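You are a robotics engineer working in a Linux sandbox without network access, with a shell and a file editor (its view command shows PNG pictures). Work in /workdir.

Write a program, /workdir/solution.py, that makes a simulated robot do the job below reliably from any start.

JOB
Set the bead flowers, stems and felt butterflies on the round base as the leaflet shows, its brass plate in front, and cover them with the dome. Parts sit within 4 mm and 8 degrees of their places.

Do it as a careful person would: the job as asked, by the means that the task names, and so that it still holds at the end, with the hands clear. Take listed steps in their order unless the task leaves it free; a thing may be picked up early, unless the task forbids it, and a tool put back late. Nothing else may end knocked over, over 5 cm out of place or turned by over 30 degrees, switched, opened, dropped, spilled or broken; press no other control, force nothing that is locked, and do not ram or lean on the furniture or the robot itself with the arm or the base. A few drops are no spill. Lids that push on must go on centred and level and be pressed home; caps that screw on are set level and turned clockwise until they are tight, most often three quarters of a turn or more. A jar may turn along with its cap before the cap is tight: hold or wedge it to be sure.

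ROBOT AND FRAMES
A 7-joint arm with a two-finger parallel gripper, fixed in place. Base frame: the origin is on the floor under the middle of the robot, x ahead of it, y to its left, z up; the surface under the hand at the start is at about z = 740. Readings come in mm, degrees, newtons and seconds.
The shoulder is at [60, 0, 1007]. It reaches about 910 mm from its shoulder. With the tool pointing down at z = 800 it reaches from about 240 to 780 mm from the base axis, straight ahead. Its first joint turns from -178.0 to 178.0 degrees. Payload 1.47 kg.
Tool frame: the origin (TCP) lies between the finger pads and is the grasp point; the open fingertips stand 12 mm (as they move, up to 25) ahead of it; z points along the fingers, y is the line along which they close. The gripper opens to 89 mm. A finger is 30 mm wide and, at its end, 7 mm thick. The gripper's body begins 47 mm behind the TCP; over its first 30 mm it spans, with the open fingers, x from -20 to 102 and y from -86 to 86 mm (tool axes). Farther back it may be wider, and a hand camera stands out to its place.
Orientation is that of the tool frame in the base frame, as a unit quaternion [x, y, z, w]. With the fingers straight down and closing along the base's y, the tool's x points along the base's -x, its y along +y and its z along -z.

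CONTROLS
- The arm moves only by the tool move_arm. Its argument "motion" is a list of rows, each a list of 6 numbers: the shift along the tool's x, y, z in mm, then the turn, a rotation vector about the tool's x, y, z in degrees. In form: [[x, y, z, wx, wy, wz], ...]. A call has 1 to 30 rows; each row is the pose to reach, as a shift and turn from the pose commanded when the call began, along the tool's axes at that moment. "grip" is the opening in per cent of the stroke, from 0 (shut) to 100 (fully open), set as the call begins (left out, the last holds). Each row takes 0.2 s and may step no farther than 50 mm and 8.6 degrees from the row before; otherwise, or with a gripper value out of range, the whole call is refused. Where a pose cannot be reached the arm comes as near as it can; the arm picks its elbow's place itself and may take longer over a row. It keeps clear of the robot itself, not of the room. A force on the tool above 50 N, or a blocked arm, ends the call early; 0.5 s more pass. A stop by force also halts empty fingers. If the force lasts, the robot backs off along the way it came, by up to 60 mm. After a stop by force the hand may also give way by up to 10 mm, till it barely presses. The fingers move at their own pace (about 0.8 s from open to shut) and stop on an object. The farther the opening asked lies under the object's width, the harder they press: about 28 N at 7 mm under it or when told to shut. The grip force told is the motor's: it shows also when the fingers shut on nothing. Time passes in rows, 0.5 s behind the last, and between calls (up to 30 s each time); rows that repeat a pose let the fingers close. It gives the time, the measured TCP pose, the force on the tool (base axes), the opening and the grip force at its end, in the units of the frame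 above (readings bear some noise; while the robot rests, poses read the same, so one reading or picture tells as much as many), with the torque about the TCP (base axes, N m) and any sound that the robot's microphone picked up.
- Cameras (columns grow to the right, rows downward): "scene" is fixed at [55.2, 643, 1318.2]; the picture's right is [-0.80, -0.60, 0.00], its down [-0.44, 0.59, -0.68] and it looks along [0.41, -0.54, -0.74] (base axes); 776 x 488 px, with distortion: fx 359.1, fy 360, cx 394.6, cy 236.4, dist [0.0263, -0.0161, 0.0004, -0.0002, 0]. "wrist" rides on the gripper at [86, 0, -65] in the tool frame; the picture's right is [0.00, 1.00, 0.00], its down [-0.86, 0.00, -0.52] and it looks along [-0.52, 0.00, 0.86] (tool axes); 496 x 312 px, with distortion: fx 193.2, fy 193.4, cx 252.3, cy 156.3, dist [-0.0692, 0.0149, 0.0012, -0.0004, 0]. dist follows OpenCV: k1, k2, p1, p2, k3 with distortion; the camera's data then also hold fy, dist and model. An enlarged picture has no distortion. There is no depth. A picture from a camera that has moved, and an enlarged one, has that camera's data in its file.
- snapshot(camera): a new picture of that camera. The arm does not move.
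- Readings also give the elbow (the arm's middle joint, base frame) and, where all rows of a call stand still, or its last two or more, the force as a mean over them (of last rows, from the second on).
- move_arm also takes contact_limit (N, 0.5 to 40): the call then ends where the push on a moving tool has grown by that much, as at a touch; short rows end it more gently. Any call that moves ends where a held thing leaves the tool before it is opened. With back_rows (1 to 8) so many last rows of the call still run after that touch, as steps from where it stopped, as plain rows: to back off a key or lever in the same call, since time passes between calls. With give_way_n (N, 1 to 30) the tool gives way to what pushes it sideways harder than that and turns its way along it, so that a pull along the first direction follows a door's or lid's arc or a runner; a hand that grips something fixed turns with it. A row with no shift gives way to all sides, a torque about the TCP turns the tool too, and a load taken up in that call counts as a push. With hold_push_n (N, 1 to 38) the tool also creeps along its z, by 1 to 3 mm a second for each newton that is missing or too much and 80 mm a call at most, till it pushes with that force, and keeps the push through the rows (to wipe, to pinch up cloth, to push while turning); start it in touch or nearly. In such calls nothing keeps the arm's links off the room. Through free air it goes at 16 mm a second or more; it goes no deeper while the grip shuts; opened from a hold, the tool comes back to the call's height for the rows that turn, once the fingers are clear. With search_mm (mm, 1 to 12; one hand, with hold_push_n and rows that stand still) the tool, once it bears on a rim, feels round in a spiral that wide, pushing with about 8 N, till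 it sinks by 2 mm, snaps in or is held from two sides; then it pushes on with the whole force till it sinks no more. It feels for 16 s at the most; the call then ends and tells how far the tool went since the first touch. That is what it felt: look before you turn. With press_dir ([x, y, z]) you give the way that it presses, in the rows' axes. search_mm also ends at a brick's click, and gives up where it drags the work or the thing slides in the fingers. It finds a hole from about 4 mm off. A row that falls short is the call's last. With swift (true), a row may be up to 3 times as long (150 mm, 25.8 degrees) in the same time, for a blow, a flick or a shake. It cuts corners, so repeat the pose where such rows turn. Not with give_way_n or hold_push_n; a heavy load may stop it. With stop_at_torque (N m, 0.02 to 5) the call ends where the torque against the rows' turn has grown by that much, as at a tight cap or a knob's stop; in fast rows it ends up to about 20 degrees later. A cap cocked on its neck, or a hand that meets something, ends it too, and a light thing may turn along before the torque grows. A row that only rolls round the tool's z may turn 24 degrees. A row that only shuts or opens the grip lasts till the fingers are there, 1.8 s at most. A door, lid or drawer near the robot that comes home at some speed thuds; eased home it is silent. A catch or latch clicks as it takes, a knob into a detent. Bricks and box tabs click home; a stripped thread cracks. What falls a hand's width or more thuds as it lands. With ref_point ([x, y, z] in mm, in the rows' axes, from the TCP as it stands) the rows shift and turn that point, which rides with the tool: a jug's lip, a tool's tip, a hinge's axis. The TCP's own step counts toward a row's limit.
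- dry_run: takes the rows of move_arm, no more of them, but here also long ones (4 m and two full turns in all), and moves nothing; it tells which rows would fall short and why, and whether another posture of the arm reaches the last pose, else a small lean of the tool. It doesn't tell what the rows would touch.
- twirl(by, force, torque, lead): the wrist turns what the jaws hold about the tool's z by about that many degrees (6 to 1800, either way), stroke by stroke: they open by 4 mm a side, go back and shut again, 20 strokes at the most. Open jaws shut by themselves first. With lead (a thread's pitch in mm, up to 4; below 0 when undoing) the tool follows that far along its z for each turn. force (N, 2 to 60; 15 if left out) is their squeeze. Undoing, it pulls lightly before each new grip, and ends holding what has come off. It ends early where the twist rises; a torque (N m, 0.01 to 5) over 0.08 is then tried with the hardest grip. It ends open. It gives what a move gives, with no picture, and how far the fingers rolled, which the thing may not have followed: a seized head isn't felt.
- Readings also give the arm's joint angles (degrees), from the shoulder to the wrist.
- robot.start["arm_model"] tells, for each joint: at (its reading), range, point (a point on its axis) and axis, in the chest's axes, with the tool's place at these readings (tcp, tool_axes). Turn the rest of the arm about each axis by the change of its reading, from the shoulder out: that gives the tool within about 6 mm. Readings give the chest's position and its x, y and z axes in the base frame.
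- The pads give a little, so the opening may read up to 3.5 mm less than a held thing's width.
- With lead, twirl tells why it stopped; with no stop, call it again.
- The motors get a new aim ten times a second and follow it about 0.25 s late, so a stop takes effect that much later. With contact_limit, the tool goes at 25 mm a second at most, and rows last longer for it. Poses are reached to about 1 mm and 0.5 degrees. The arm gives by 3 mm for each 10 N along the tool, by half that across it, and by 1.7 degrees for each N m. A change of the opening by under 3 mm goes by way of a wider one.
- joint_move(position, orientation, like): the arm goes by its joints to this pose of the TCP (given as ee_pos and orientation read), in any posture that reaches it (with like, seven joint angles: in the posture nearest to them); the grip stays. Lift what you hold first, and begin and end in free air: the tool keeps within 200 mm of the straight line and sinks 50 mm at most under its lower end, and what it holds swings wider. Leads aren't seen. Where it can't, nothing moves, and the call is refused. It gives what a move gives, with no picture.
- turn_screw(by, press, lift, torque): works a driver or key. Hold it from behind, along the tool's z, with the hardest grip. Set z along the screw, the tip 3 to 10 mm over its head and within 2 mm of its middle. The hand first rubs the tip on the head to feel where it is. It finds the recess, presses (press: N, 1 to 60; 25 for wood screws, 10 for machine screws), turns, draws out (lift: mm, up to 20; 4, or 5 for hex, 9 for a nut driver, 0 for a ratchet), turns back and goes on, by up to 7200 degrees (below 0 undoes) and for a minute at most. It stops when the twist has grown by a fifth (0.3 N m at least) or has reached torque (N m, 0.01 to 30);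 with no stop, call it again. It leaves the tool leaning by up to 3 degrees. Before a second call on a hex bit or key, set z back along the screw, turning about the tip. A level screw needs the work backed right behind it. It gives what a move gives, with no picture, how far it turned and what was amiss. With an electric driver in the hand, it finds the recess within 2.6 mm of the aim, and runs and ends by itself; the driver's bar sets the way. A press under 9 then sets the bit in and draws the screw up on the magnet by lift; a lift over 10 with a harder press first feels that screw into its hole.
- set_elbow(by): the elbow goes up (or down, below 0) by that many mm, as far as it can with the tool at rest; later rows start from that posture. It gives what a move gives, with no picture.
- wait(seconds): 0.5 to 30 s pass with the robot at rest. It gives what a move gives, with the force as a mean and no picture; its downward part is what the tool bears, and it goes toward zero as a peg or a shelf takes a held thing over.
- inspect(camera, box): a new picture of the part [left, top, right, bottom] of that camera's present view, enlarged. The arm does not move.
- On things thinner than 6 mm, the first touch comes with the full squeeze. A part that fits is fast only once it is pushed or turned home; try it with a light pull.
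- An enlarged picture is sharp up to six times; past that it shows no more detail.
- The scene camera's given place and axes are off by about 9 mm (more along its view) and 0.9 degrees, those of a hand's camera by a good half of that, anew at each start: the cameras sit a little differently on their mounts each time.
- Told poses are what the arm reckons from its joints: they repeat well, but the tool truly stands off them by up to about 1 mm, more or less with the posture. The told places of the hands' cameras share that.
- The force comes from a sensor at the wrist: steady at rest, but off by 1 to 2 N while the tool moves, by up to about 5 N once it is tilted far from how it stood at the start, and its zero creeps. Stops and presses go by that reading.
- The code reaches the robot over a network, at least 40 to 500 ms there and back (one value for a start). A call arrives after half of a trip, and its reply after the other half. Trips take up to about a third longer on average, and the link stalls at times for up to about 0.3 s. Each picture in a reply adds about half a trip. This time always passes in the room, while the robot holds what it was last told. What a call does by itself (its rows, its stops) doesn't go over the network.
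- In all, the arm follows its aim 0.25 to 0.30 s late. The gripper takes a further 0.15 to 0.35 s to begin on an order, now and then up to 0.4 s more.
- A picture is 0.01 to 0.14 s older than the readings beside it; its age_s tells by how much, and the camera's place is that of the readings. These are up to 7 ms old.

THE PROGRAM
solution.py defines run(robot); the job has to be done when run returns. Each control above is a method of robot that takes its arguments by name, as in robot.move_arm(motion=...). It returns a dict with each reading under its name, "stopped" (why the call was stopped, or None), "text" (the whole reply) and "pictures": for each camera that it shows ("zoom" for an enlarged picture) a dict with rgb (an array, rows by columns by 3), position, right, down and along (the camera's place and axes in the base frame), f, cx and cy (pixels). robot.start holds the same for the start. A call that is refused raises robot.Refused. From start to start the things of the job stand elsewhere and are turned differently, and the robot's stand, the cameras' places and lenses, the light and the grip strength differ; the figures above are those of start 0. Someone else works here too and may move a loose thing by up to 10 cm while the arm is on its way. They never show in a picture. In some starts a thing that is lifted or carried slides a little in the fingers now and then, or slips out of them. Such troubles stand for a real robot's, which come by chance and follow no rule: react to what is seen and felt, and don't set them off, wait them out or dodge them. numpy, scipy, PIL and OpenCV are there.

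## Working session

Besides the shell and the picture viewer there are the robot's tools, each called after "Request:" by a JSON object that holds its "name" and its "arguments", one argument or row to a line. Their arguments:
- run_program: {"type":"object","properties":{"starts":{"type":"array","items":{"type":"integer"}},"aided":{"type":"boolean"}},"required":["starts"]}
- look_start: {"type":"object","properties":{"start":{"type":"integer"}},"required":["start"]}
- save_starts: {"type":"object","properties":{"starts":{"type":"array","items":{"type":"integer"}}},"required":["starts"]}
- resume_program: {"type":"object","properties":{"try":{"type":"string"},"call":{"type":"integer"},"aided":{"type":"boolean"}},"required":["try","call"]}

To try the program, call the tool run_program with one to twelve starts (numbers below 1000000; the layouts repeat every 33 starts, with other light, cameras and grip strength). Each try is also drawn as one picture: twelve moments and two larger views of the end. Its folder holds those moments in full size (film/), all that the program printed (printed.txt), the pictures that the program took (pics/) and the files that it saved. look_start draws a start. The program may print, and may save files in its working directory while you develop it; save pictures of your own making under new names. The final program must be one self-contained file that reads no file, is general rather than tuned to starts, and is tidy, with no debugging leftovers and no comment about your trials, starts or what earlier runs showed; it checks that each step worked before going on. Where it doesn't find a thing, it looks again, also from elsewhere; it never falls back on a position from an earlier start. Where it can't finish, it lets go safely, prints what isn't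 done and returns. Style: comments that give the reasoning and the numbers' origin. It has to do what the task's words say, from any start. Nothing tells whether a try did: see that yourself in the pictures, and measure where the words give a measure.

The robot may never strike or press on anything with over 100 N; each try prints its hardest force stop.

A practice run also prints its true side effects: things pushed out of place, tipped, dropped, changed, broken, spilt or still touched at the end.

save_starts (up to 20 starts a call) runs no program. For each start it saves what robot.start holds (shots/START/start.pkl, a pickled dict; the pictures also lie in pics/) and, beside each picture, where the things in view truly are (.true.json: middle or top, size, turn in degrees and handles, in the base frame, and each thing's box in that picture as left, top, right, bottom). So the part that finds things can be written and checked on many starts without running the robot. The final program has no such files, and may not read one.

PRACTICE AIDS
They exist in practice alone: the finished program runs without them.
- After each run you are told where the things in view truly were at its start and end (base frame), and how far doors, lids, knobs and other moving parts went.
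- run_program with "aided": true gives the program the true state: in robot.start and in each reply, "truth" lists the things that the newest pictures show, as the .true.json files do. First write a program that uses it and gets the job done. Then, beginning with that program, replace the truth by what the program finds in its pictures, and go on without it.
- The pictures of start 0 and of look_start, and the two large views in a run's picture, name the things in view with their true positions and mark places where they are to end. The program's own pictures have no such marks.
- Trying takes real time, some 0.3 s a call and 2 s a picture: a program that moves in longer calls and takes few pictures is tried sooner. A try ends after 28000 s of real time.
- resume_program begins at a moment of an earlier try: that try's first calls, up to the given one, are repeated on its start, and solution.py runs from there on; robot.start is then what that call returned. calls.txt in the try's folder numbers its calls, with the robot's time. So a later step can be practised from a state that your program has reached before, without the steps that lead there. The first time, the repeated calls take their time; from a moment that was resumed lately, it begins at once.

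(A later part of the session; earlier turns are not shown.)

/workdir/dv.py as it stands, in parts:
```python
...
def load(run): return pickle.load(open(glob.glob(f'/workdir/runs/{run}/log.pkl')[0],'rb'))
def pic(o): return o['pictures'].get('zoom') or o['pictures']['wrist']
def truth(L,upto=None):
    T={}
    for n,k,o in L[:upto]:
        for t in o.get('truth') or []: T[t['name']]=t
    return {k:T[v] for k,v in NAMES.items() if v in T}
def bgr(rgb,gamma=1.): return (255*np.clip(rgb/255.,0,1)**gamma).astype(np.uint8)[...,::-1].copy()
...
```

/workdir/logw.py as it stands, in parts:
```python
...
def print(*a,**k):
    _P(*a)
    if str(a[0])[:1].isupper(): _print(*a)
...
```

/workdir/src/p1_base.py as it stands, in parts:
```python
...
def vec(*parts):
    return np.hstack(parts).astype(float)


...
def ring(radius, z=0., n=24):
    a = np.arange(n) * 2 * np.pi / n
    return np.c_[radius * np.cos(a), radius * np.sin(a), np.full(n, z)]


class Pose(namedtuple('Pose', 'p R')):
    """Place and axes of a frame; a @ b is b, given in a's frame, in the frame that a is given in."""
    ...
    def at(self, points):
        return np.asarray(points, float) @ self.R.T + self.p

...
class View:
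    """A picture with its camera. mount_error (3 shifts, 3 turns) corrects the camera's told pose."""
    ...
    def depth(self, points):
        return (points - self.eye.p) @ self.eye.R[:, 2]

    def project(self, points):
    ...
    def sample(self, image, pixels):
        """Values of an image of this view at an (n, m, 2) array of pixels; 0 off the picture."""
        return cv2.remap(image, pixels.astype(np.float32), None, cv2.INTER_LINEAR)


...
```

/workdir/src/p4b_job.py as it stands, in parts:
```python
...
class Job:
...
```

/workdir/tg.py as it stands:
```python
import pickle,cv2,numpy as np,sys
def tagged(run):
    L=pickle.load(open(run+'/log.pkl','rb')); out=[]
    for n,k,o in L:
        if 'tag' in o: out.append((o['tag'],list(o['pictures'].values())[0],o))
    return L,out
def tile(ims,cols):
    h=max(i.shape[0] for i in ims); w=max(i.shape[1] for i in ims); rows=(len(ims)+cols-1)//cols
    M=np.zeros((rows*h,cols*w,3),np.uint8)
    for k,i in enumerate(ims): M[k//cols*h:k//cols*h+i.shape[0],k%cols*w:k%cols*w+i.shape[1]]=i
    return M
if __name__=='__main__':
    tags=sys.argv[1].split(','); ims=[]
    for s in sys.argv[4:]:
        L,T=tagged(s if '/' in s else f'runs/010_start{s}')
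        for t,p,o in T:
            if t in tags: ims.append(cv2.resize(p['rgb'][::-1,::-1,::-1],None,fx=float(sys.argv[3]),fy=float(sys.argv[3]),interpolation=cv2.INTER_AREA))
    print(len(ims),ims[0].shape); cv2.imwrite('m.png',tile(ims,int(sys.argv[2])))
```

```bash
cd /workdir && sed -n 400,810p src/p4b_job.py
```

```text
    def measure_held(self, view=None):
        """Updates the held part's pose in the tool frame, and tells by how many mm its origin has moved."""
        part, before = self.load, self.held
        if abs(self.arm.opening - self.hold.width) > 5:
            raise Trouble(f'{part} has slipped')
        view = view or self.close_up(part, self.arm.pose @ before, 14)
        expected = view.tool @ before.shifted(-self.skew)
        pivot, slides, guesses = expected.at(self.hold.point), np.arange(13.)[:, None] * -UP, []
        shifts = view.project(pivot + slides) - view.project(pivot)
        for nod in [0] if part.kind == 'dome' else range(-60, 61, 3):
            pose = expected.turned(rot(nod * view.tool.R[:, 1]), pivot)
            # It takes a clearly better match to believe in a slide or a nod.
            scores = supports(part.shape, pose, view, shifts) + .015 * slides[:, 2] - .015 * abs(nod) ** .7
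            guesses.append((scores.max(), pose.shifted(slides[scores.argmax()])))
        pose = self.fit_held(part, max(guesses, key=first)[1], view)
        score = support(part.shape, pose, view)
        print('held', part, round(score, 2), 'moved', ((pose.p - expected.p) @ rz(tool_yaw(view.tool.R))).round(2), 'rot', (rotvec(pose.R @ expected.R.T) @ rz(tool_yaw(view.tool.R))).round(1))  # DEV
        if score < .8 * SEEN:
            raise Trouble(f'{part} is not seen in the fingers')
        self.held = (view.tool.inverse() @ pose).shifted(self.skew)
        return norm(self.held.p - before.p)

    def take_hold(self, part, grip, views):
        """Brings the open fingers round the part, looks at it once more from there, and shuts them."""
        arm, self.hold, room = self.arm, grip.hold, self.room(part)

        def aim():
            tool = part.pose @ grip.tool
            return tool.shifted(max(.8 - room.hand_headroom(tool, self.hold.width), 0) * UP)

        tool = aim()
        part.failed.append(tool)
        print('grip', part, self.hold.width, 'yaw', round(tool_yaw(tool.R)), 'lean', round(tool_lean(tool.R)), 'own', round(grip.lean), (grip.tool.inverse().at(self.hold.point)).round(1))  # DEV
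        rise = part.pose.at(part.body)[:, 2].max() - part.pose.at(self.hold.point)[2] + 18
        self.travel(tool.shifted(rise * UP), self.hold.width + MARGIN)
        if arm.go(tool, speed=25, contact_limit=4) and not arm.near(tool, 2.5):
            raise Trouble(f'the fingers met something beside {part}')
        beside, before = self.close_up(part, part.pose, 8), part.pose
        part.pose = part.fit(before, views + [beside], 2, 1, 3)
        print('beside', part, round(part.support(part.pose, beside), 2), (part.pose.at(part.spot) - before.at(part.spot)).round(2), round(part.pose.tilt, 1))  # DEV
        if part.support(part.pose, beside) < .8 * SEEN:
            raise Trouble(f'{part} is not between the fingers')
        if not arm.near(aim(), .7):
            arm.go(aim(), speed=15, contact_limit=4)
        # One view tells distance by size alone. What it makes of a butterfly's known pose is its bias, to be taken off.
        sight = unit(part.pose.at(part.spot) - beside.eye.p)
        bias = (self.fit_held(part, part.pose, beside).at(part.spot) - part.pose.at(part.spot)) @ sight
        self.skew = -bias * sight @ beside.tool.R * (part.kind == 'butterfly')
        arm.grip(0)
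        if not -5 < arm.opening - self.hold.width < 3:
            raise Trouble(f'the fingers shut to {arm.opening} mm on {part}, which is {self.hold.width} mm wide')
        self.load, self.held = part, arm.pose.inverse() @ part.pose

    def lift(self):
        """Slowly and straight up, out of the rack or off the peg."""
        self.arm.move(self.arm.pose.shifted(22 * UP), speed=25)

    def pick(self, part):
        """Takes the part so that it can be set; one that lies badly is first put down in a better way."""
        for _ in range(4):
            views, room = self.locate(part), self.room(part)
            price, grip = self.best_grip(part, part.pose, room)
            print('plan', part, round(price, 2))  # DEV
            self.take_hold(part, grip if price < 14 else self.rescue_grip(part, room), views)
            self.lift()
            if price < 14:
                return
            self.put_down()
        raise Trouble(f'{part} cannot be taken so that it can be set')

    # ------------------------------------------------------------------------------ setting a part

    def bring(self, pose, **options):
        """Moves the held part to the pose; returns why it did not get there, or None."""
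        stopped = self.arm.go(pose @ self.held.inverse(), **options)
        if self.arm.opening < self.hold.width - 5:
            raise Trouble(f'{self.load} has slipped')
        return stopped

    def let_go(self):
        """Opens and rises straight. A first small opening keeps a stem from tipping as the pads spring back."""
        arm, part, width = self.arm, self.load, self.arm.opening
        part.pose = arm.pose @ self.held
        self.load = self.held = None
        arm.grip(width + 3.5)
        arm.grip(width + 10)
        arm.move(arm.pose.shifted(25 * UP), speed=40)

    def put_down(self):
        """Puts the held part on open felt."""
        pose = self.free_place()
        print('put down', self.load, pose.p.round(), round(pose.tilt))  # DEV
        self.travel(pose.shifted(25 * UP) @ self.held.inverse())
        self.bring(pose.shifted(-2 * UP), speed=10, contact_limit=2)
        self.let_go()

    def see_hole(self, name, view):
        """Shifts the base's pose so that the hole lies where the view shows it; tells whether it is there."""
        expected = self.base.at(HOLES[name])
        points, score = hole_map(view, expected, 9)
        score *= np.linalg.norm(points - expected, axis=-1) < 3.5
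        if score.max() < .15:
            return False
        shift = hole_centre(view, points[np.unravel_index(score.argmax(), score.shape)]) - expected
        print('hole', name, round(float(score.max()), 2), shift.round(2))  # DEV
        self.move_base(self.base.shifted(shift))
        return True

    def measure_stem(self, stem, views):
        """A stem has play in its hole, so its lean is fitted, about the middle of the part in the hole."""
        place = self.place_of(stem)
        pose = stem.pose if norm(stem.pose.p - place.p) < 2 else place
        stem.pose = fit(stem.shape_at(pose), pose, views, (.5, .5, .3, 3, 3, 0), 4, Pose(place.p + 8 * UP, UPRIGHT))
        print('stem', stem, round(stem.support(stem.pose, views[-1]), 2), (stem.pose.at(stem.spot) - place.at(stem.spot)).round(2))  # DEV
        if stem.support(stem.pose, views[-1]) < .6 * SEEN:
            stem.done = False
            raise Trouble(f'{stem} is not seen in its hole')

    def enter(self, mouth):
        """Lowers the held part 5 mm past the pose mouth, and tells how far past it came.

        It goes at 5 mm/s, since a stop takes effect 0.3 s late. A pin may push the base into line, which
        takes 3 N; a butterfly would turn in the fingers under more than that.
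        """
        self.bring(mouth.shifted(3 * UP), speed=40)
        rows = [mouth.shifted(-down * UP) @ self.held.inverse() for down in np.arange(-2, 5.1)]
        self.arm.send(rows, contact_limit=6 if self.load.has_pin else 3)
        return mouth.p[2] - (self.arm.pose @ self.held).p[2]

    def seat(self, place):
        """Lowers the held part to just over its seat, or as far as the hand has room, and lets it go."""
        short = .8 - self.room().hand_headroom(place @ self.held.inverse(), self.arm.opening)
        self.bring(place.shifted(max(short, .5) * UP), speed=10, contact_limit=6)
        print('seat', self.load, ((self.arm.pose @ self.held).p - place.p).round(2), self.arm.force)  # DEV
        self.let_go()

    def hover(self, part, height):
        """Brings the held part height mm over its place, looks at it and at the base, and tells the spin chosen."""
        for _ in range(4):
            price, spin = self.best_place(part, self.held, self.room())
            if price == np.inf:
                self.put_down()
                raise Trouble(f'the hand has no room to set {part} as it is held')
            self.travel(drawn_in(self.place_of(part, spin).shifted(height * UP) @ self.held.inverse()))
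            moved = self.measure_held()
            if self.base_stayed() and moved < 4:
                return spin
        raise Trouble(f'{part} or the base does not keep still')

    def insert(self, part):
        """Sets a flower or stem in its hole, or a butterfly on its stem."""
        arm, stem = self.arm, part.stem
        spin, views = self.hover(part, 70), []
        if stem:
            views = [self.close_up(stem, stem.pose, 10)]
            self.measure_stem(stem, views)

        def mouth():
            """The part's pose as it is about to go in."""
            place = self.place_of(part, spin)
            return Pose(stem.pose.at(STEM_LENGTHS[stem.name] * UP) if stem else place.p + HOLE_DEPTH * UP, place.R)

        # A pin finds its hole from 0.7 mm off. After two misses, the aim goes round in steps of about twice that.
        for attempt, offset in enumerate([(0, 0), (0, 0), (1.2, 0), (-1.2, 0), (0, 1.2), (0, -1.2), (2.4, 0), (-2.4, 0)]):
            # High enough that the pin's foot and the hole's ring stand apart in the picture.
            for height in (12, 9, 15) if stem else (22, 28, 18):
                self.travel(mouth().shifted(height * UP) @ self.held.inverse())
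                points = np.r_[(arm.pose @ self.held).at(part.points), mouth().at(ring(8, -22 if stem else 0))]
                view = arm.zoom((points.min(0) + points.max(0)) / 2, .42 * np.ptp(points[:, 2]) + 16)
                if self.measure_held(view) < 1.5:
                    break
            if stem:
                self.measure_stem(stem, views + [view])
            elif not self.see_hole(part.name, view):
                self.refind_base()
                spin = self.hover(part, 70)
                continue
            offset = rz(tool_yaw(arm.pose.R)) @ vec(offset, 0)
            depth = self.enter(mouth().shifted(offset))
            print('enter', part, attempt, round(depth, 2), arm.force)  # DEV
            if depth > 3.5:
                return self.seat(self.place_of(part, spin).shifted(offset))
            # Rim met rim. The picture cannot tell a shift along the line of sight, but the height of the touch does.
            sight = unit(mouth().p - view.eye.p)
            shift = np.clip((depth - .6) / sight[2], -2.5, 2.5) * sight @ arm.pose.R * (attempt == 0)
            self.skew, self.held = self.skew + shift, self.held.shifted(shift)
            arm.move(arm.pose.shifted(6 * UP))
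        self.put_down()
        raise Trouble(f'{part} does not go in')

    def cover(self, dome):
        """Lowers the dome over the butterflies, which leave it 19 mm all round, onto the base's ledge."""
        arm, place = self.arm, self.place_of(dome, self.hover(dome, 135))
        self.bring(place.shifted(125 * UP))
        if self.bring(place.shifted(13 * UP), speed=25, contact_limit=3):
            raise Trouble('the dome met something on its way down')
        for _ in range(6):
            hanging = arm.torque
            self.bring(place.shifted(-3 * UP), speed=6, contact_limit=4)
            print('dome down', ((arm.pose @ self.held).p - place.p).round(1), arm.force, arm.torque - hanging)  # DEV
            if (arm.pose @ self.held).p[2] < place.p[2] + LEDGE_DROP / 3:
                return self.let_go()
            # The rim stands on the platform, 8 mm higher. The torque tells on which side, and that way it must go.
            side = unit(np.cross(UP, arm.torque - hanging))
            self.held = self.held.shifted(-3 * side @ arm.pose.R)
            self.bring(place.shifted(13 * UP), speed=15)
        raise Trouble('the dome does not go down onto the ledge')

    # ------------------------------------------------------------------------------ checking and mending

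    def misplacement(self, part, pose):
        """How far the pose is off the part's place, as a share of the job's 4 mm and 8 degrees."""
        place = self.place_of(part, pose.yaw - self.base.yaw)
        shift = pose.at(part.spot) - place.at(part.spot)
        if part.kind in ('flower', 'dome'):
            # These cannot come down so far anywhere but in their seats, so their height tells the most.
            shift[:2] /= 1.5
        return max(norm(shift) / 4, norm(rotvec(pose.R @ place.R.T)) / 8)

    def confirm(self, part):
        """Looks at a part that has been let go, and moves it upright while it leans in its seat."""
        for attempt in range(6):
            views = self.examine(part)
            if not views:
                raise Trouble(f'{part} is not seen in its place')
            self.base_stayed()
            place, off = self.place_of(part, part.pose.yaw - self.base.yaw), self.misplacement(part, part.pose)
            print('check', part, round(off, 2), (part.pose.at(part.spot) - place.at(part.spot)).round(1), rotvec(part.pose.R @ place.R.T).round(1))  # DEV
            if part.kind in ('flower', 'dome'):
                if off > .9:
                    raise Trouble(f'{part} is not in its seat')
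                break
            # A stem stands on its flat foot, or it tips over to the hole's wall, by some 4 degrees.
            if off < .6 + .06 * attempt:
                break
            seated = abs(part.pose.p[2] - place.p[2]) < 3 and norm(part.pose.p - place.p) < 9 and part.pose.tilt < 15
            grip = self.best_grip(part, part.pose, self.room(part))[1]
            if not (seated and grip):
                raise Trouble(f'{part} is not in its seat')
            if attempt == 5:
                print(f'Leaning in its seat: {part}, by {4 * off:.1f} mm')
                break
            # A butterfly takes its stem along.
            self.take_hold(part, grip, views)
            part.failed.clear()
            self.bring(place.shifted(1.5 * UP), speed=5)
            self.seat(place)
        part.done = True

    def doubtful(self):
        """The set flowers and butterflies that seem off, in pictures of the whole display from three sides."""
        dome, views = self.parts[-1], []
        for turn in (-50, 0, 50):
            yaw = self.board.yaw + 270 + turn
            self.travel(drawn_in(Pose(self.base.p + (190 if dome.done else 150) * UP + 40 * heading(yaw), tool_axes(yaw))), OPEN)
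            views.append(self.arm.zoom(self.base.p + 30 * UP, 85))
        self.base_stayed()
        found = []
        for part in self.parts:
            if part.done and part.kind in ('flower', 'butterfly'):
                others = [other for other in self.parts if other.done and other is not part]
                shape = part.shape_at(part.pose) + [one for other in others
                                                    for one in placed(other.shape, part.pose.inverse() @ other.pose, 0)]
                # A butterfly can only have tipped over with its stem, about the middle of the hole.
                pivot = Pose(self.place_of(part.stem or part).p + 8 * UP, UPRIGHT)
                pose = fit(shape, part.pose, views, (.3, .3, .3, 3, 3, 3) if part.stem else (1, 1, 1, 0, 0, 0), 6, pivot)
                scores = [support(shape, pose, view) for view in views]
                print('review', part, np.round(scores, 2), round(self.misplacement(part, pose), 2))  # DEV
                if max(scores) < SEEN or self.misplacement(part, pose) > .85:
                    found.append(part)
        return found

    def review(self):
        """Looks whether what is set still stands. What seems off is looked at closely, for which the dome comes off."""
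        parts, dome = self.doubtful(), self.parts[-1]
        if parts and dome.done:
            dome.done = False
            self.pick(dome)
            self.put_down()
        for part in parts:
            part.done = False
            self.confirm(part)

    def spanner(self, pair, turn):
        """(price, rows, opening) of a stroke that turns the base by means of this pair of flowers.

        The base is too wide to grip. The open fingers' edges push the two heads in opposite ways instead,
        like a pin spanner. The first and the last row stand 6 degrees back from the heads.
        """
        one, other = (self.place_of(flower).raised_to(self.base.p[2]).p for flower in pair)
        # A head lies half a finger's width and its own radius beside the middle of a finger's 7 mm edge.
        middle, half, beside, way = (one + other) / 2, norm(one - other) / 2, 15 + 15.2, np.sign(turn)
        opening = 2 * (np.sqrt(half ** 2 - beside ** 2) - 3.5)
        yaw = bearing(one - other) - 90 - way * np.degrees(np.arcsin(beside / half))
        touch = Pose(middle + (fingertip(opening) + 2) * UP, tool_axes(yaw))
        # The fingers also bear down on the heads, which draws the point that the base turns about toward them.
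        pivot = self.base.p + .2 * (middle - self.base.p)
        rows = [touch.turned(rz(angle), pivot) for angle in np.linspace(0, turn, int(abs(turn) / 2) + 2)]
        rows = [rows[0].turned(rz(-6 * way), middle), *rows, rows[-1], rows[-1].turned(rz(-6 * way), rows[-1].p)]
        room = Room(self.board, self.base, [part for part in self.parts if not (part.kind == 'flower' and part.done)])
        price = max(room.price(row, opening, 30) + 9 * (abs(posture(row)[1]) > 168) for row in rows)
        return price + self.rolling(rows[0]) + norm(pivot - self.base.p), rows, opening

    def turn_base(self):
        """Turns the base's plate to the board's front, in strokes so short that the heads stay on the fingers' edges."""
        arm, flowers = self.arm, [part for part in self.parts if part.kind == 'flower' and part.done]
        for _ in range(16):
            turn = wrap(self.board.yaw - self.base.yaw)
            if abs(turn) < 3:
                return
            # The flowers' play in their holes takes up the first 3 degrees.
            stroke = np.clip(turn, -20, 20)
            options = [self.spanner(pair, stroke + 3 * np.sign(turn)) for pair in permutations(flowers, 2)]
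            price, rows, opening = min(options, key=first, default=(np.inf, None, None))
            if price == np.inf:
                raise Trouble('the hand has no room to turn the base')
            self.travel(rows[0].shifted(20 * UP), opening)
            if arm.go(rows[0], speed=20, contact_limit=4):
                arm.move(arm.pose.shifted(25 * UP), speed=40)
                self.refind_base()
                continue
            arm.send(rows[1:], contact_limit=20)
            print('turned', round(stroke), arm.force)  # DEV
            arm.move(arm.pose.shifted(25 * UP), speed=40)
            self.move_base(self.base.turned(rz(stroke), self.base.p))
            self.travel(drawn_in(Pose(self.base.p + 110 * UP + 50 * heading(tool_yaw(arm.pose.R)), arm.pose.R)))
            if self.track_base(moved=True) < 2 * SEEN:
                self.refind_base()
        raise Trouble('the base does not turn')

    # ------------------------------------------------------------------------------ the whole

    def set_part(self, part):
        if self.load not in (None, part):
            self.put_down()
        if not self.load:
            self.pick(part)
        if part.kind == 'dome':
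            self.cover(part)
        else:
            self.insert(part)
        part.failed.clear()
        self.confirm(part)

    def recover(self):
        """Gets clear after a step that failed. What still hangs in the fingers is put down."""
        arm = self.arm
        if self.load:
            arm.grip(0)
            if arm.opening < 2.5:
                self.load.failed.clear()
                self.load = self.held = None
        if not self.load and arm.opening > 2.5:
            arm.grip(min(arm.opening + 6, OPEN))
        arm.go(drawn_in(arm.pose.shifted((130 if self.load is self.parts[-1] else 40) * UP)), speed=40)
        if self.load:
            self.put_down()

    def attempt(self, step, *arguments):
        """Runs a step and tells whether it worked; if not, it says why and gets clear."""
        try:
            step(*arguments)
            return True
        except Trouble as trouble:
            print('Trouble:', trouble)
        for _ in range(3):
            try:
                self.recover()
                break
            except Trouble as trouble:
                print('Trouble in getting clear:', trouble)
        return False

    def prepare(self):
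        self.find_base()
        self.calibrate()
        self.find_board()
        self.survey()

    def set_parts(self, parts):
        """Sets the parts in their order; a butterfly waits for its stem."""
        while waiting := [part for part in parts if not part.done and part.tries < TRIES
                          and (not part.stem or part.stem.done)]:
            waiting[0].tries += 1
            self.attempt(self.set_part, waiting[0])

    def work(self):
        """Returns what is not done."""
        if not (self.board or any(self.attempt(self.prepare) for _ in range(3))):
            return ['the whole display']
        self.set_parts(self.parts[:3])
        any(self.attempt(self.turn_base) for _ in range(3))
        for _ in range(4):
            self.set_parts(self.parts[:-1])
            if self.attempt(self.review):
                self.set_parts(self.parts)
                if self.attempt(self.review) and self.parts[-1].done:
                    break
        self.set_parts(self.parts)
        self.attempt(self.look_down, self.base.p, self.board.yaw + 270, -8, OPEN)
        turned_off = ["the base's plate in front"] * (abs(wrap(self.board.yaw - self.base.yaw)) > 8)
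        return [str(part) for part in self.parts if not part.done] + turned_off


def run(robot):
    left = Job(robot).work()
    print('Not done: ' + ', '.join(left) if left else 'Done: all parts are set and covered.')
```

```bash
cd /workdir && cat logw.py dv.py ed.py ts.sh vf.py tf.py th.py; ls runs
```

```text
import pickle as _pk, time as _tm, os as _os, traceback as _tb
import builtins as _b
_print=_b.print
_F=open('trace.txt','w')
def _P(*a,**k):
    _print(*a,file=_F); _F.flush()
def print(*a,**k):
    _P(*a)
    if str(a[0])[:1].isupper(): _print(*a)
_NAMES=dict(red='red bead flower',yellow='yellow bead flower',pink='pink bead flower',short='short brass stem',medium='medium brass stem',long='long brass stem',orange='orange felt butterfly',blue='blue felt butterfly',purple='purple felt butterfly',dome='clear display dome',base='round walnut base')
class _Log:
    """development only: records every reply"""
    def __init__(s,r):
        s._r=r; s.start=r.start; s.Refused=r.Refused; s.L=[('start',{},r.start)]; s.fits=[]
    def __getattr__(s,n):
        f=getattr(s._r,n)
        def g(**k):
            o=f(**k); s.L.append((n,k,o)); i=len(s.L)-1
            for p in o.get('pictures',{}).values(): p['call']=i
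            if n=='move_arm': o=dict(o); s.L[-1]=(n,k,dict(o,pictures={}))
            if n not in('snapshot','inspect','dry_run'):
                _P(f"  [{i}] {n[:4]} {len(k.get('motion',[]))} t={o['time']} p={o['ee_pos']} F={o['contact_force']} w={o['gripper_width']} j={[round(x) for x in o['joint angles']]}",*[f'{a}={b if not isinstance(b,float) else round(b,1)}' for a,b in k.items() if a not in('motion','position','orientation','like')],o['stopped'] or '')
                if o['stopped'] and 'contact_limit' not in k: _P('     TEXT',o['text'][:400].replace('\n',' | '))
            else: _P(f'  [{i}] pic')
            return o
        return g
    def save(s):
        _pk.dump(s.L,open('log.pkl','wb')); _pk.dump(s.fits,open('fits.pkl','wb')); _pk.dump(_STATES,open('states.pkl','wb'))
_vi=View.__init__
def _vinit(self,picture,*a,**k):
    _vi(self,picture,*a,**k); self.call=picture.get('call',0); self.args=(a,k)
View.__init__=_vinit
_fit=fit
def fit(shape,pose,views,*a,**k):
    out=_fit(shape,pose,views,*a,**k)
    import sys
    who=sys._getframe(1).f_code.co_name
    if who in('fit','settle'): who+='_'+sys._getframe(2).f_code.co_name.strip('<>')
    _R.fits.append((who,[tuple(p) for p in shape],tuple(pose),tuple(out),[(v.call,v.args) for v in views]))
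    return out
_STATES={}
def _state(j):
    T=lambda p: None if p is None else tuple(p)
    return dict(base=T(j.base),board=T(j.board),me=j.arm.mount_error,gains=j.arm.gains,lens={k:v for k,v in j.arm.lens.items()},parts=[(T(p.pose),p.done) for p in j.parts],load=j.load and j.parts.index(j.load),held=T(j.held),skew=j.skew,pose=T(j.arm.pose),hold=getattr(j,'hold',None) and tuple(j.hold))
def _hook(name):
    f=getattr(Job,name)
    def g(self,*a,**k):
        n=len(_R.L)-1+_OFF; _STATES[n]=_state(self); _P(f'== {name} {a[0] if a else ""} after call {n}')
        return f(self,*a,**k)
    setattr(Job,name,g)
for _n in ('set_part','recover','turn_base','review'):
    if hasattr(Job,_n): _hook(_n)
_OFF=0
_ji=Job.__init__
def _jinit(self,robot):
    global _OFF
    S=None
    if robot.start['time']>0:
        run_,n=open('/workdir/resume.txt').read().split(); _OFF=int(n)
        import glob as _g
        S=_pk.load(open(_g.glob(f'/workdir/runs/{run_}*')[0]+'/states.pkl','rb'))[_OFF]
        robot.start=dict(robot.L[0][2]); 
        if 'ee_pos' not in robot.start: robot.start=dict(robot._r.wait(seconds=.5)); _OFF+=1
        robot.start['pictures']={'wrist':S['lens']}
    _ji(self,robot)
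    if S:
        P=lambda t: None if t is None else Pose(*t)
        self.base,self.board,self.held,self.skew=P(S['base']),P(S['board']),P(S['held']),S['skew']
        self.arm.mount_error,self.arm.gains,self.arm.pose=S['me'],S['gains'],P(S['pose'])
        for p,(q,d) in zip(self.parts,S['parts']): p.pose,p.done=P(q),d
        self.load=None if S['load'] is None else self.parts[S['load']]
        if S.get('hold'): self.hold=Hold(*S['hold'])
Job.__init__=_jinit
_run=run
def run(robot):
    global _R
    _R=r=_Log(robot)
    try: _run(r)
    except Exception: _P(_tb.format_exc()); raise
    finally: r.save()
# --- drop hook: /workdir/drops.txt holds "<number of parts to drop> <seed> [names]"
import random as _rnd
_send=Arm.send
_DROP={}
def _jinit2(self,robot,_ji=Job.__init__):
    global _JOB
    _ji(self,robot); _JOB=self
    try: words=open('/workdir/drops.txt').read().split()
    except OSError: words=[]
    if words:
        g=_rnd.Random(int(words[1])+int(robot.start['pictures']['wrist']['rgb'].sum()))
        for n in g.sample(words[2:] or [p.name for p in self.parts[:-1]],int(words[0])): _DROP[n]=[g.uniform(15,260),0.]
        _P('DROP plan',_DROP)
Job.__init__=_jinit2
def _dsend(self,poses,opening=None,**o):
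    part=_JOB.load; d=part and _DROP.get(part.name)
    if d and opening is None:
        last=self.pose.p
        for i,q in enumerate(poses):
            d[1]+=norm(q.p-last); last=q.p
            if d[1]>d[0]:
                del _DROP[part.name]
                s=_send(self,poses[:i+1],None,**o)
                _send(self,[self.pose],min(self.opening+8,OPEN)); _send(self,[self.pose],0)
                _P('DROP',part,'at',self.pose.p.round(),'board',_JOB.board.inverse().at(self.pose.p).round())
                return 'the held thing left the tool'
    return _send(self,poses,opening,**o)
Arm.send=_dsend
"""dev helpers: load the source parts into one namespace"""
import pickle,glob,sys,time
exec(''.join(open(f).read() for f in sorted(glob.glob('/workdir/src/p*.py'))))
from tg import tile
NAMES=dict(red='red bead flower',yellow='yellow bead flower',pink='pink bead flower',short='short brass stem',medium='medium brass stem',long='long brass stem',orange='orange felt butterfly',blue='blue felt butterfly',purple='purple felt butterfly',dome='clear display dome',base='round walnut base',board='grey bead board')
def load(run): return pickle.load(open(glob.glob(f'/workdir/runs/{run}/log.pkl')[0],'rb'))
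def pic(o): return o['pictures'].get('zoom') or o['pictures']['wrist']
def truth(L,upto=None):
    T={}
    for n,k,o in L[:upto]:
        for t in o.get('truth') or []: T[t['name']]=t
    return {k:T[v] for k,v in NAMES.items() if v in T}
def bgr(rgb,gamma=1.): return (255*np.clip(rgb/255.,0,1)**gamma).astype(np.uint8)[...,::-1].copy()
LEN=dict(short=51.5,medium=75.5,long=99.5); BEAD=dict(short='green',medium='white',long='black')
SH={**{k:flower_shape(k) for k in('red','yellow','pink')},**{k:stem_shape(LEN[k],BEAD[k]) for k in LEN},**{k:butterfly_shape(k) for k in('blue','purple','orange')},'dome':KNOB,'base':RIM+PLATE,'board':FELT}
def tpose(t,k): return Pose(vec(t['centre'][:2],{'base':780,'board':750}.get(k,t['foot_top_z'][0])),rz(t['yaw']))
def draw(view,items,scale=1,crop=None,text=''):
    im=cv2.resize(bgr(view.rgb*110/max(np.median(view.rgb),20),.8),None,fx=scale,fy=scale,interpolation=cv2.INTER_CUBIC); A=[]
    for shape,pose,*col in items:
        for l in outlines(shape,pose,view):
            for p in l.pixels: q=(p+.5)*scale-.5; A.append(q); cv2.circle(im,(int(q[0]*8),int(q[1]*8)),6,col[0] if col else (0,255,0),-1,cv2.LINE_AA,3)
    if crop and A:
        c=(np.min(A,0)+np.max(A,0))/2; im=cv2.getRectSubPix(im,crop,tuple(np.round(c)))
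    im=im[::-1,::-1].copy(); cv2.putText(im,text,(2,12),0,.4,(0,255,255)); return im
def sub(f,a,b):
    f='/workdir/src/'+f+'.py'; s=open(f).read(); assert s.count(a)==1,(f,a,s.count(a)); open(f,'w').write(s.replace(a,b))
def between(f,a,z,b):
    f='/workdir/src/'+f+'.py'; s=open(f).read(); assert s.count(a)==1,(f,a,s.count(a)); i=s.index(a); j=s.index(z,i+1); open(f,'w').write(s[:i]+b+s[j:])
#!/bin/bash
# ts.sh run: only the unusual lines
cd /workdir/runs; for d in $1*; do echo "--- $d"; grep -E "^elsewhere|^Trouble|^unseen|^candidate|^refind|^check .* (0\.[6-9]|[1-9]\.?)[0-9]* \[|^enter .* [2-9] |Error|File|^put down|^Lean|^Not|^DROP the|^plan .* (inf|[1-9][0-9]\.)|^examine .*\] (1[5-9]|[2-9][0-9]|1[0-9][0-9])\.[0-9] " $d/trace.txt | cut -c1-130 | awk '!/getting clear/ || c++<2' | uniq | head -${2:-30}; done
"""vf.py run who-filter first last : overlays of fits"""
from dv import *
run=glob.glob(f'runs/{sys.argv[1]}*')[0]; L=pickle.load(open(run+'/log.pkl','rb')); F=pickle.load(open(run+'/fits.pkl','rb')); ims={}
a,b=int(sys.argv[3]),int(sys.argv[4]); sc=float(sys.argv[5]) if len(sys.argv)>5 else 1.
for who,shape,p0,p1,views in F:
    if sys.argv[2]!='all' and who not in sys.argv[2].split(','): continue
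    for call,(args,kw) in views:
        if a<=call<=b: ims.setdefault(call,[args,[],who])[1].append(([Piece(*p) for p in shape],Pose(*p1)))
out=[draw(View(pic(L[c][2]),*args),items[-3:],sc,None,f'{c} {who}') for c,(args,items,who) in sorted(ims.items())]
print(len(out)); cv2.imwrite('m.png',tile(out[:16],min(4 if sc<=1 else 3,len(out))))
"""tf.py run-prefix: true final errors, and things that moved"""
from dv import *
for r in sorted(glob.glob(f'/workdir/runs/{sys.argv[1]}*')):
    try: L=pickle.load(open(r+'/log.pkl','rb'))
    except Exception: continue
    T=truth(L)
    if 'base' not in T: continue
    b=Pose(vec(T['base']['centre'][:2],780),rz(T['base']['yaw'])); out=[f"turn {wrap(T['base']['yaw']-T['board']['yaw']):.0f}"]
    Z=dict(red=780,yellow=780,pink=780,short=790,medium=802,long=815,orange=822,blue=846,purple=871,dome=853)
    for k,z in Z.items():
        h=dict(orange='short',blue='medium',purple='long').get(k,k); t=T.get(k)
        if not t: out.append(k+' ?'); continue
        e=vec(t['centre'])-vec(b.at(HOLES.get(h,vec(0,0,0)))[:2],z)
        out.append(f"{k[:3]} {norm(e):.1f}/{t['tilt']}"+(f"/{wrap(t['yaw']-T['base']['yaw']):.0f}" if h!=k else ''))
    print(r.split('/')[-1],*out,sep=' | ')
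    last={}
    for c,(n,k,o) in enumerate(L):
        if 'ee_pos' in o: tcp=vec(o['ee_pos'])
        for t in o.get('truth') or []:
            p=vec(t['centre']); q=last.get(t['name'])
            if q is not None and norm(p-q[0])>8 and norm(p-tcp)>90 and abs(p[2]-q[0][2])<25: print('   moved',t['name'],'calls',q[1],c,q[0],p,'tilt',t['tilt'])
            last[t['name']]=(p,c)
"""th.py run name first last: history of the true state"""
from dv import *
L=load(sys.argv[1]+'*'); last=None
for c in range(int(sys.argv[3]),min(int(sys.argv[4]),len(L))):
    o=L[c][2]
    s=[(t['name'][:4],t['centre'],t['yaw'],t.get('tilt'),t['foot_top_z']) for t in o.get('truth',[]) or [] if any(n in t['name'] for n in sys.argv[2].split(','))]
    if s and s!=last: print(c,L[c][0][:4],o.get('ee_pos'),o.get('gripper_width'),*s); last=s
002_start1
004_start4
005_start0
006_start0
007_start0
007_start5
007_start8
008_start5
009_start5
010_start10
010_start11
010_start15
010_start2
010_start20
010_start3
011_start0
012_start5
013_start3
013_start5
014_start1
014_start3
015_start14
015_start18
015_start4
015_start8
016_start4
017_start0
017_start10
017_start11
017_start12
017_start13
017_start14
017_start15
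017_start2
017_start4
017_start6
017_start7
017_start9
018_start16
018_start17
018_start19
018_start20
018_start21
018_start22
018_start33
018_start34
```

```bash
cd /workdir && rm -f drops.txt && grep -nE "yellow|DROP|Trouble" runs/018_start17/trace.txt | cut -c1-150 | head -40; grep -B3 -E "^examine the yellow" runs/018_start17/trace.txt | grep -E "pic" | head -20; grep -B4 -E "^examine the yellow" runs/018_start19/trace.txt | grep -E "pic|^examine" | head -50
```

```text
1:DROP plan {'orange': [59.250445349500275, 0.0], 'yellow': [72.72516493288751, 0.0]}
30:survey the yellow flower 0.85 [507.  148.8 750.5] 1
82:== set_part the yellow flower after call 55
91:examine the yellow flower [0.95 0.99] [508.5 149.  750.6] 0.0 0.0
92:plan the yellow flower 1.76
93:grip the yellow flower 30.8 yaw 75 lean 0 own 0 [ 0.   0.  19.9]
97:beside the yellow flower 0.98 [0.02 0.08 0.06] 0.0
103:DROP the yellow flower at [509. 149. 889.] board [281. -94. 139.]
104:Trouble: a move ended early (the held thing left the tool)
108:== set_part the yellow flower after call 73
111:elsewhere the yellow flower 0.78 [500.2  90.8 753. ] 57
114:elsewhere the yellow flower 0.83 [525.5 109.1 752.4] 55
119:examine the yellow flower [0.91 0.77] [524.1 110.1 744. ] 46.1 -38.9
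120:plan the yellow flower 5.07
121:grip the yellow flower 30.8 yaw 54 lean 36 own -10 [10.5  0.  21.6]
125:beside the yellow flower 0.29 [ 0.12 -0.19  0.71] 45.9
134:held the yellow flower 0.55 moved [-15.7    0.08   2.31] rot [-0.  44.9 -0. ]
139:held the yellow flower 0.51 moved [-0.56  0.04 -0.  ] rot [-0.   1.6 -0. ]
144:held the yellow flower 0.51 moved [-0.72 -0.25 -0.21] rot [-0.4  1.9 -0. ]
145:hole yellow 1.48 [-0.79  0.1   0.  ]
148:enter the yellow flower 0 5.0 [0.2 0.5 0. ]
150:seat the yellow flower [0.  0.  0.5] [0.1 0.4 0.4]
158:examine the yellow flower [0.94 0.95] [402.  509.4 766.2] 0.0 0.0
161:check the yellow flower 0.42 [ 0.3 -0.2  1.7] [-0. -0. -0.]
360:DROP the orange butterfly at [253. 699. 887.] board [-289.  112.  137.]
361:Trouble: a move ended early (the held thing left the tool)
376:Trouble: the hand has no room to take the orange butterfly
388:Trouble: the hand has no room to take the orange butterfly
400:Trouble: the hand has no room to take the orange butterfly
412:Trouble: the hand has no room to take the orange butterfly
424:Trouble: the hand has no room to take the orange butterfly
436:Trouble: the hand has no room to take the orange butterfly
539:review the yellow flower [0.3  0.56 0.95] 0.52
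589:review the yellow flower [0.   0.73 0.69] 0.41
  [63] pic
  [79] pic
  [81] pic
  [106] pic
  [108] pic
  [88] pic
examine the yellow flower [0.31 0.23] [231.3 477.7 800.5] 172.4 54.1
  [121] pic
  [123] pic
examine the yellow flower [0.33 0.27] [364.8 352.7 779.7] 62.1 21.7
  [132] pic
  [135] pic
examine the yellow flower [0.82 0.41] [684.7 169.  738.3] 0.0 0.0
  [159] pic
  [161] pic
examine the yellow flower [0.92 0.58] [405.4 458.8 768.4] 0.0 0.0
  [166] pic
  [168] pic
examine the yellow flower [0.57 0.92] [405.1 458.7 768.2] 0.0 0.0
  [190] pic
  [192] pic
examine the yellow flower [0.95 0.78] [406.7 457.4 770.2] 0.0 -0.0
  [197] pic
  [199] pic
examine the yellow flower [0.77 0.95] [406.7 457.  769.9] 0.0 0.0
  [220] pic
  [222] pic
examine the yellow flower [0.84 0.92] [409.  457.1 770.4] 0.0 0.0
  [227] pic
  [229] pic
examine the yellow flower [0.92 0.84] [408.8 457.3 770.1] 0.0 0.0
```

```bash
cd /workdir && cat > t16.py <<'E'
from dv import *
items=[('018_start17',c) for c in (116,118,124,133,138,143,155,157)]+[('018_start19',c) for c in (132,135,159,161,190,192)]+[('018_start17',88),('018_start17',90)]
out=[]
for r,c in items:
    L=load(r); S=pickle.load(open(f'runs/{r}/states.pkl','rb')); s=S[max(k for k in S if k<=c)]
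    try: v=View(pic(L[c][2]),s['me'],s['gains'])
    except Exception as e: print(r,c,e); continue
    t=truth(L,c+1)['yellow']; p=v.project(vec(t['centre']))
    sc=v.f[0]/v.depth(vec(t['centre'])); h=int(24*sc)
    crop=lambda im: cv2.resize(cv2.getRectSubPix(im,(2*h,2*h),tuple(p)),(200,200),interpolation=cv2.INTER_CUBIC)
    hsv=cv2.cvtColor(v.smooth,cv2.COLOR_RGB2HSV)
    a=crop(bgr(v.rgb*110/np.median(v.rgb),.9)); hue=crop(cv2.applyColorMap(np.clip((hsv[...,0]-30)*255/30,0,255).astype(np.uint8),cv2.COLORMAP_JET))
    sat=crop(cv2.applyColorMap(np.clip((hsv[...,1]-.3)*255/.7,0,255).astype(np.uint8),cv2.COLORMAP_JET))
    cv2.putText(a,f"{r[-2:]} {c} t{t['tilt']}",(2,12),0,.4,(0,255,255))
    out.append(np.vstack([a,hue,sat])); print(r,c,t['centre'],t['tilt'],t['foot_top_z'],t['size'])
cv2.imwrite('m.png',tile(out,8))
E
python t16.py
```

```text
018_start17 116 'wrist'
018_start17 118 'wrist'
018_start17 124 'wrist'
018_start17 133 'wrist'
018_start17 138 [403.0, 509.0, 795.0] 180 [780.0, 811.0] [31.0, 31.0, 31.0]
018_start17 143 'wrist'
018_start17 155 'wrist'
018_start17 157 [403.0, 509.0, 795.0] 180 [780.0, 811.0] [31.0, 31.0, 31.0]
018_start19 132 [686.0, 171.0, 766.0] 90 [749.0, 782.0] [31.0, 31.0, 31.0]
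018_start19 135 [686.0, 171.0, 766.0] 90 [749.0, 782.0] [31.0, 31.0, 31.0]
018_start19 159 [403.0, 461.0, 790.0] 56 [766.0, 815.0] [31.0, 31.0, 31.0]
018_start19 161 [403.0, 461.0, 790.0] 56 [766.0, 815.0] [31.0, 31.0, 31.0]
018_start19 190 [403.0, 459.0, 791.0] 55 [766.0, 815.0] [31.0, 31.0, 31.0]
018_start19 192 [403.0, 459.0, 791.0] 55 [766.0, 815.0] [31.0, 31.0, 31.0]
018_start17 88 'wrist'
018_start17 90 'wrist'
```

View /workdir/m.png

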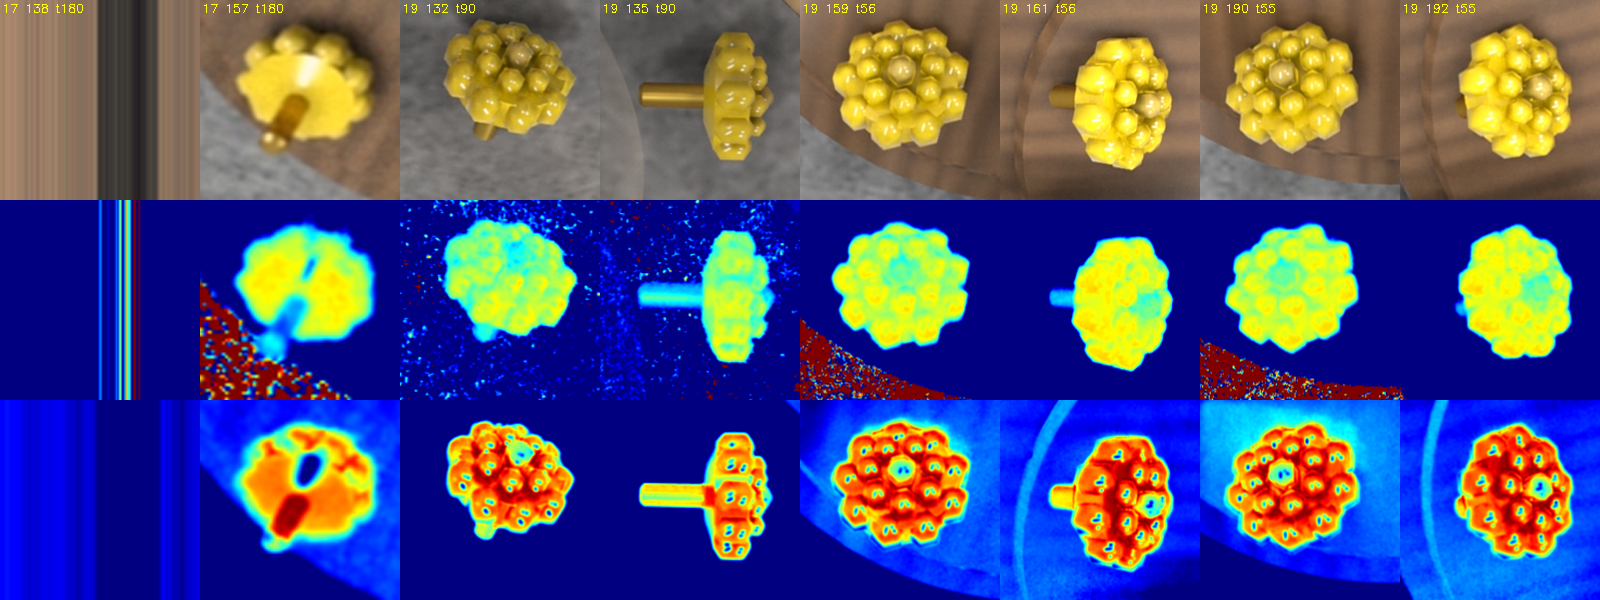

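```bash
cd /workdir && cat >> dv.py <<'E'
class _Rb:
    Refused=RuntimeError
def job_at(run,call):
    """Job as it was at a saved state"""
    r=glob.glob(f'/workdir/runs/{run}*')[0]; S=pickle.load(open(r+'/states.pkl','rb')); S=S[max(k for k in S if k<=call)]
    L=pickle.load(open(r+'/log.pkl','rb')); rb=_Rb(); rb.start=dict([o for n,k,o in L[:call+1] if 'ee_pos' in o][-1],pictures={'wrist':S['lens']}); rb.start.setdefault('stopped',None)
    j=Job(rb); P=lambda t: None if t is None else Pose(*t)
    j.base,j.board=P(S['base']),P(S['board']); j.arm.mount_error,j.arm.gains=S['me'],S['gains']
    for p,(q,d) in zip(j.parts,S['parts']): p.pose,p.done=P(q),d
    return j,L,pickle.load(open(r+'/fits.pkl','rb'))
def views_of(L,vs): return [View(pic(L[c][2]),*a,**k) for c,(a,k) in vs]
E
cat > t17.py <<'E'
from dv import *
for r in sorted(glob.glob('runs/01[3-8]*')):
    try: L=pickle.load(open(r+'/log.pkl','rb')); F=pickle.load(open(r+'/fits.pkl','rb'))
    except Exception as e: continue
    H=[];P=[]
    for who,shape,p0,p1,vs in F:
        if who=='fit_held' and shape[0][1]=='yellow' or who=='fit_examine' and shape[0][1]=='yellow':
            for v in views_of(L,vs):
                hsv=cv2.cvtColor(v.smooth,cv2.COLOR_RGB2HSV); pose=Pose(*p1)
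                px=v.project(pose.at(np.r_[ring(11,28),ring(7,30)]))[None]; H.append(np.median(v.sample(hsv,px)[0],0))
                if who=='fit_held':
                    px=v.project(pose.at([(x,y,z) for x in(-1,1) for y in(-1,1) for z in(1,2,3,4)]))[None]; P.append(np.median(v.sample(hsv,px)[0],0))
    if H: print(r[5:],'head',np.round(np.percentile(H,[10,90],axis=0).T,2).tolist(),'pin',np.round(np.median(P,0),2) if P else '')
E
python t17.py; sed -n 360,376p runs/018_start17/trace.txt | cut -c1-140
```

```text
013_start3 head [[44.67, 45.23], [0.72, 0.79], [75.27, 134.95]] pin [33.98  0.87 68.23]
013_start5 head [[44.28, 45.22], [0.71, 0.77], [83.98, 128.82]] pin [32.51  0.87 74.3 ]
014_start1 head [[45.44, 48.44], [0.78, 0.82], [69.56, 193.62]] pin [ 43.66   0.89 111.06]
014_start3 head [[45.72, 48.13], [0.73, 0.85], [91.14, 189.4]] pin [33.89  0.88 69.64]
015_start14 head [[46.2, 47.48], [0.74, 0.83], [100.18, 162.08]] pin [38.94  0.79 76.94]
015_start18 head [[47.14, 48.78], [0.75, 0.82], [100.82, 167.29]] pin [35.04  0.87 83.57]
015_start4 head [[46.27, 47.88], [0.77, 0.84], [139.74, 193.56]] pin [ 38.76   0.87 100.13]
015_start8 head [[45.19, 46.54], [0.66, 0.8], [89.42, 139.94]] pin [35.35  0.79 67.81]
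017_start0 head [[45.42, 47.82], [0.65, 0.8], [94.12, 204.12]] pin [35.16  0.88 77.85]
017_start10 head [[45.15, 50.13], [0.65, 0.81], [104.29, 242.37]] pin [ 39.06   0.86 129.51]
017_start11 head [[46.15, 48.38], [0.71, 0.81], [88.38, 184.95]] pin [32.01  0.91 65.19]
017_start12 head [[44.56, 47.4], [0.72, 0.83], [58.72, 169.34]] pin [ 44.99   0.77 108.58]
017_start13 head [[47.64, 50.05], [0.65, 0.82], [88.71, 198.1]] pin [ 41.7    0.83 110.68]
017_start14 head [[45.6, 47.81], [0.58, 0.82], [93.2, 169.97]] pin [38.1   0.82 95.24]
017_start15 head [[45.15, 47.55], [0.66, 0.81], [106.63, 222.73]] pin [ 40.93   0.85 116.2 ]
017_start2 head [[44.93, 48.75], [0.74, 0.82], [74.7, 229.36]] pin [34.6   0.89 86.53]
017_start4 head [[44.79, 48.49], [0.76, 0.84], [95.79, 202.34]] pin [ 39.51   0.88 102.26]
017_start6 head [[46.04, 48.33], [0.68, 0.83], [83.34, 218.09]] pin [ 41.23   0.82 110.73]
017_start7 head [[45.85, 47.29], [0.7, 0.81], [91.35, 185.67]] pin [34.26  0.87 61.14]
017_start9 head [[45.73, 47.63], [0.66, 0.81], [83.48, 183.05]] pin [ 40.28   0.88 104.06]
018_start16 head [[45.39, 48.13], [0.74, 0.83], [77.89, 168.14]] pin [33.49  0.91 72.64]
018_start17 head [[45.78, 48.13], [0.56, 0.81], [123.46, 198.24]] pin [ 47.01   0.48 104.11]
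018_start19 head [[36.57, 48.16], [0.51, 0.87], [74.25, 151.91]] pin [ 47.27   0.89 118.96]
018_start20 head [[45.88, 47.77], [0.69, 0.82], [64.88, 151.02]] pin [42.91  0.91 82.68]
018_start21 head [[45.66, 48.1], [0.69, 0.83], [84.03, 190.72]] pin [40.13  0.88 96.02]
018_start22 head [[44.3, 47.65], [0.71, 0.83], [75.92, 175.68]] pin [41.41  0.86 92.96]
018_start33 head [[45.52, 47.89], [0.66, 0.82], [91.87, 219.61]] pin [35.11  0.88 83.85]
018_start34 head [[46.08, 49.39], [0.76, 0.84], [79.07, 192.62]] pin [ 42.64   0.88 119.45]
DROP the orange butterfly at [253. 699. 887.] board [-289.  112.  137.]
Trouble: a move ended early (the held thing left the tool)
== recover  after call 242
  [243] move 1 t=489.1 p=[253.1, 698.8, 886.3] F=[0.0, 0.0, 0.1] w=0.0 j=[51, 50, 42, 74, -54, 55, -121] grip=0.0 
  [244] move 7 t=491.4 p=[252.6, 699.0, 926.3] F=[-0.2, 0.2, 0.0] w=0.0 j=[51, 48, 43, 71, -51, 59, -123] 
== set_part the orange butterfly after call 244
  [245] move 19 t=496.4 p=[264.8, 675.7, 844.2] F=[0.3, 0.2, 0.0] w=77.2 j=[60, 63, 33, 45, -30, 77, -52] grip=87.3 
  [246] pic
elsewhere the orange butterfly 0.76 [274.9 734.6 756.5] 54
  [247] move 18 t=503.1 p=[258.0, 743.2, 832.0] F=[0.2, 0.1, -0.3] w=77.2 j=[61, 66, 39, 51, -53, 60, -127] grip=87.3 
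  [248] pic
  [249] move 23 t=509.6 p=[222.4, 594.9, 844.3] F=[0.3, -0.2, -0.4] w=77.2 j=[66, 60, 24, 46, -21, 97, 1] grip=87.3 
  [250] move 23 t=515.1 p=[263.4, 723.6, 856.5] F=[0.7, 0.4, -0.4] w=77.2 j=[65, 57, 11, 54, 7, 56, 126] grip=87.3 
  [251] pic
examine the orange butterfly [0.82 0.73] [274.4 734.4 755.2] 53.7 -18.8
plan the orange butterfly inf
Trouble: the hand has no room to take the orange butterfly
```

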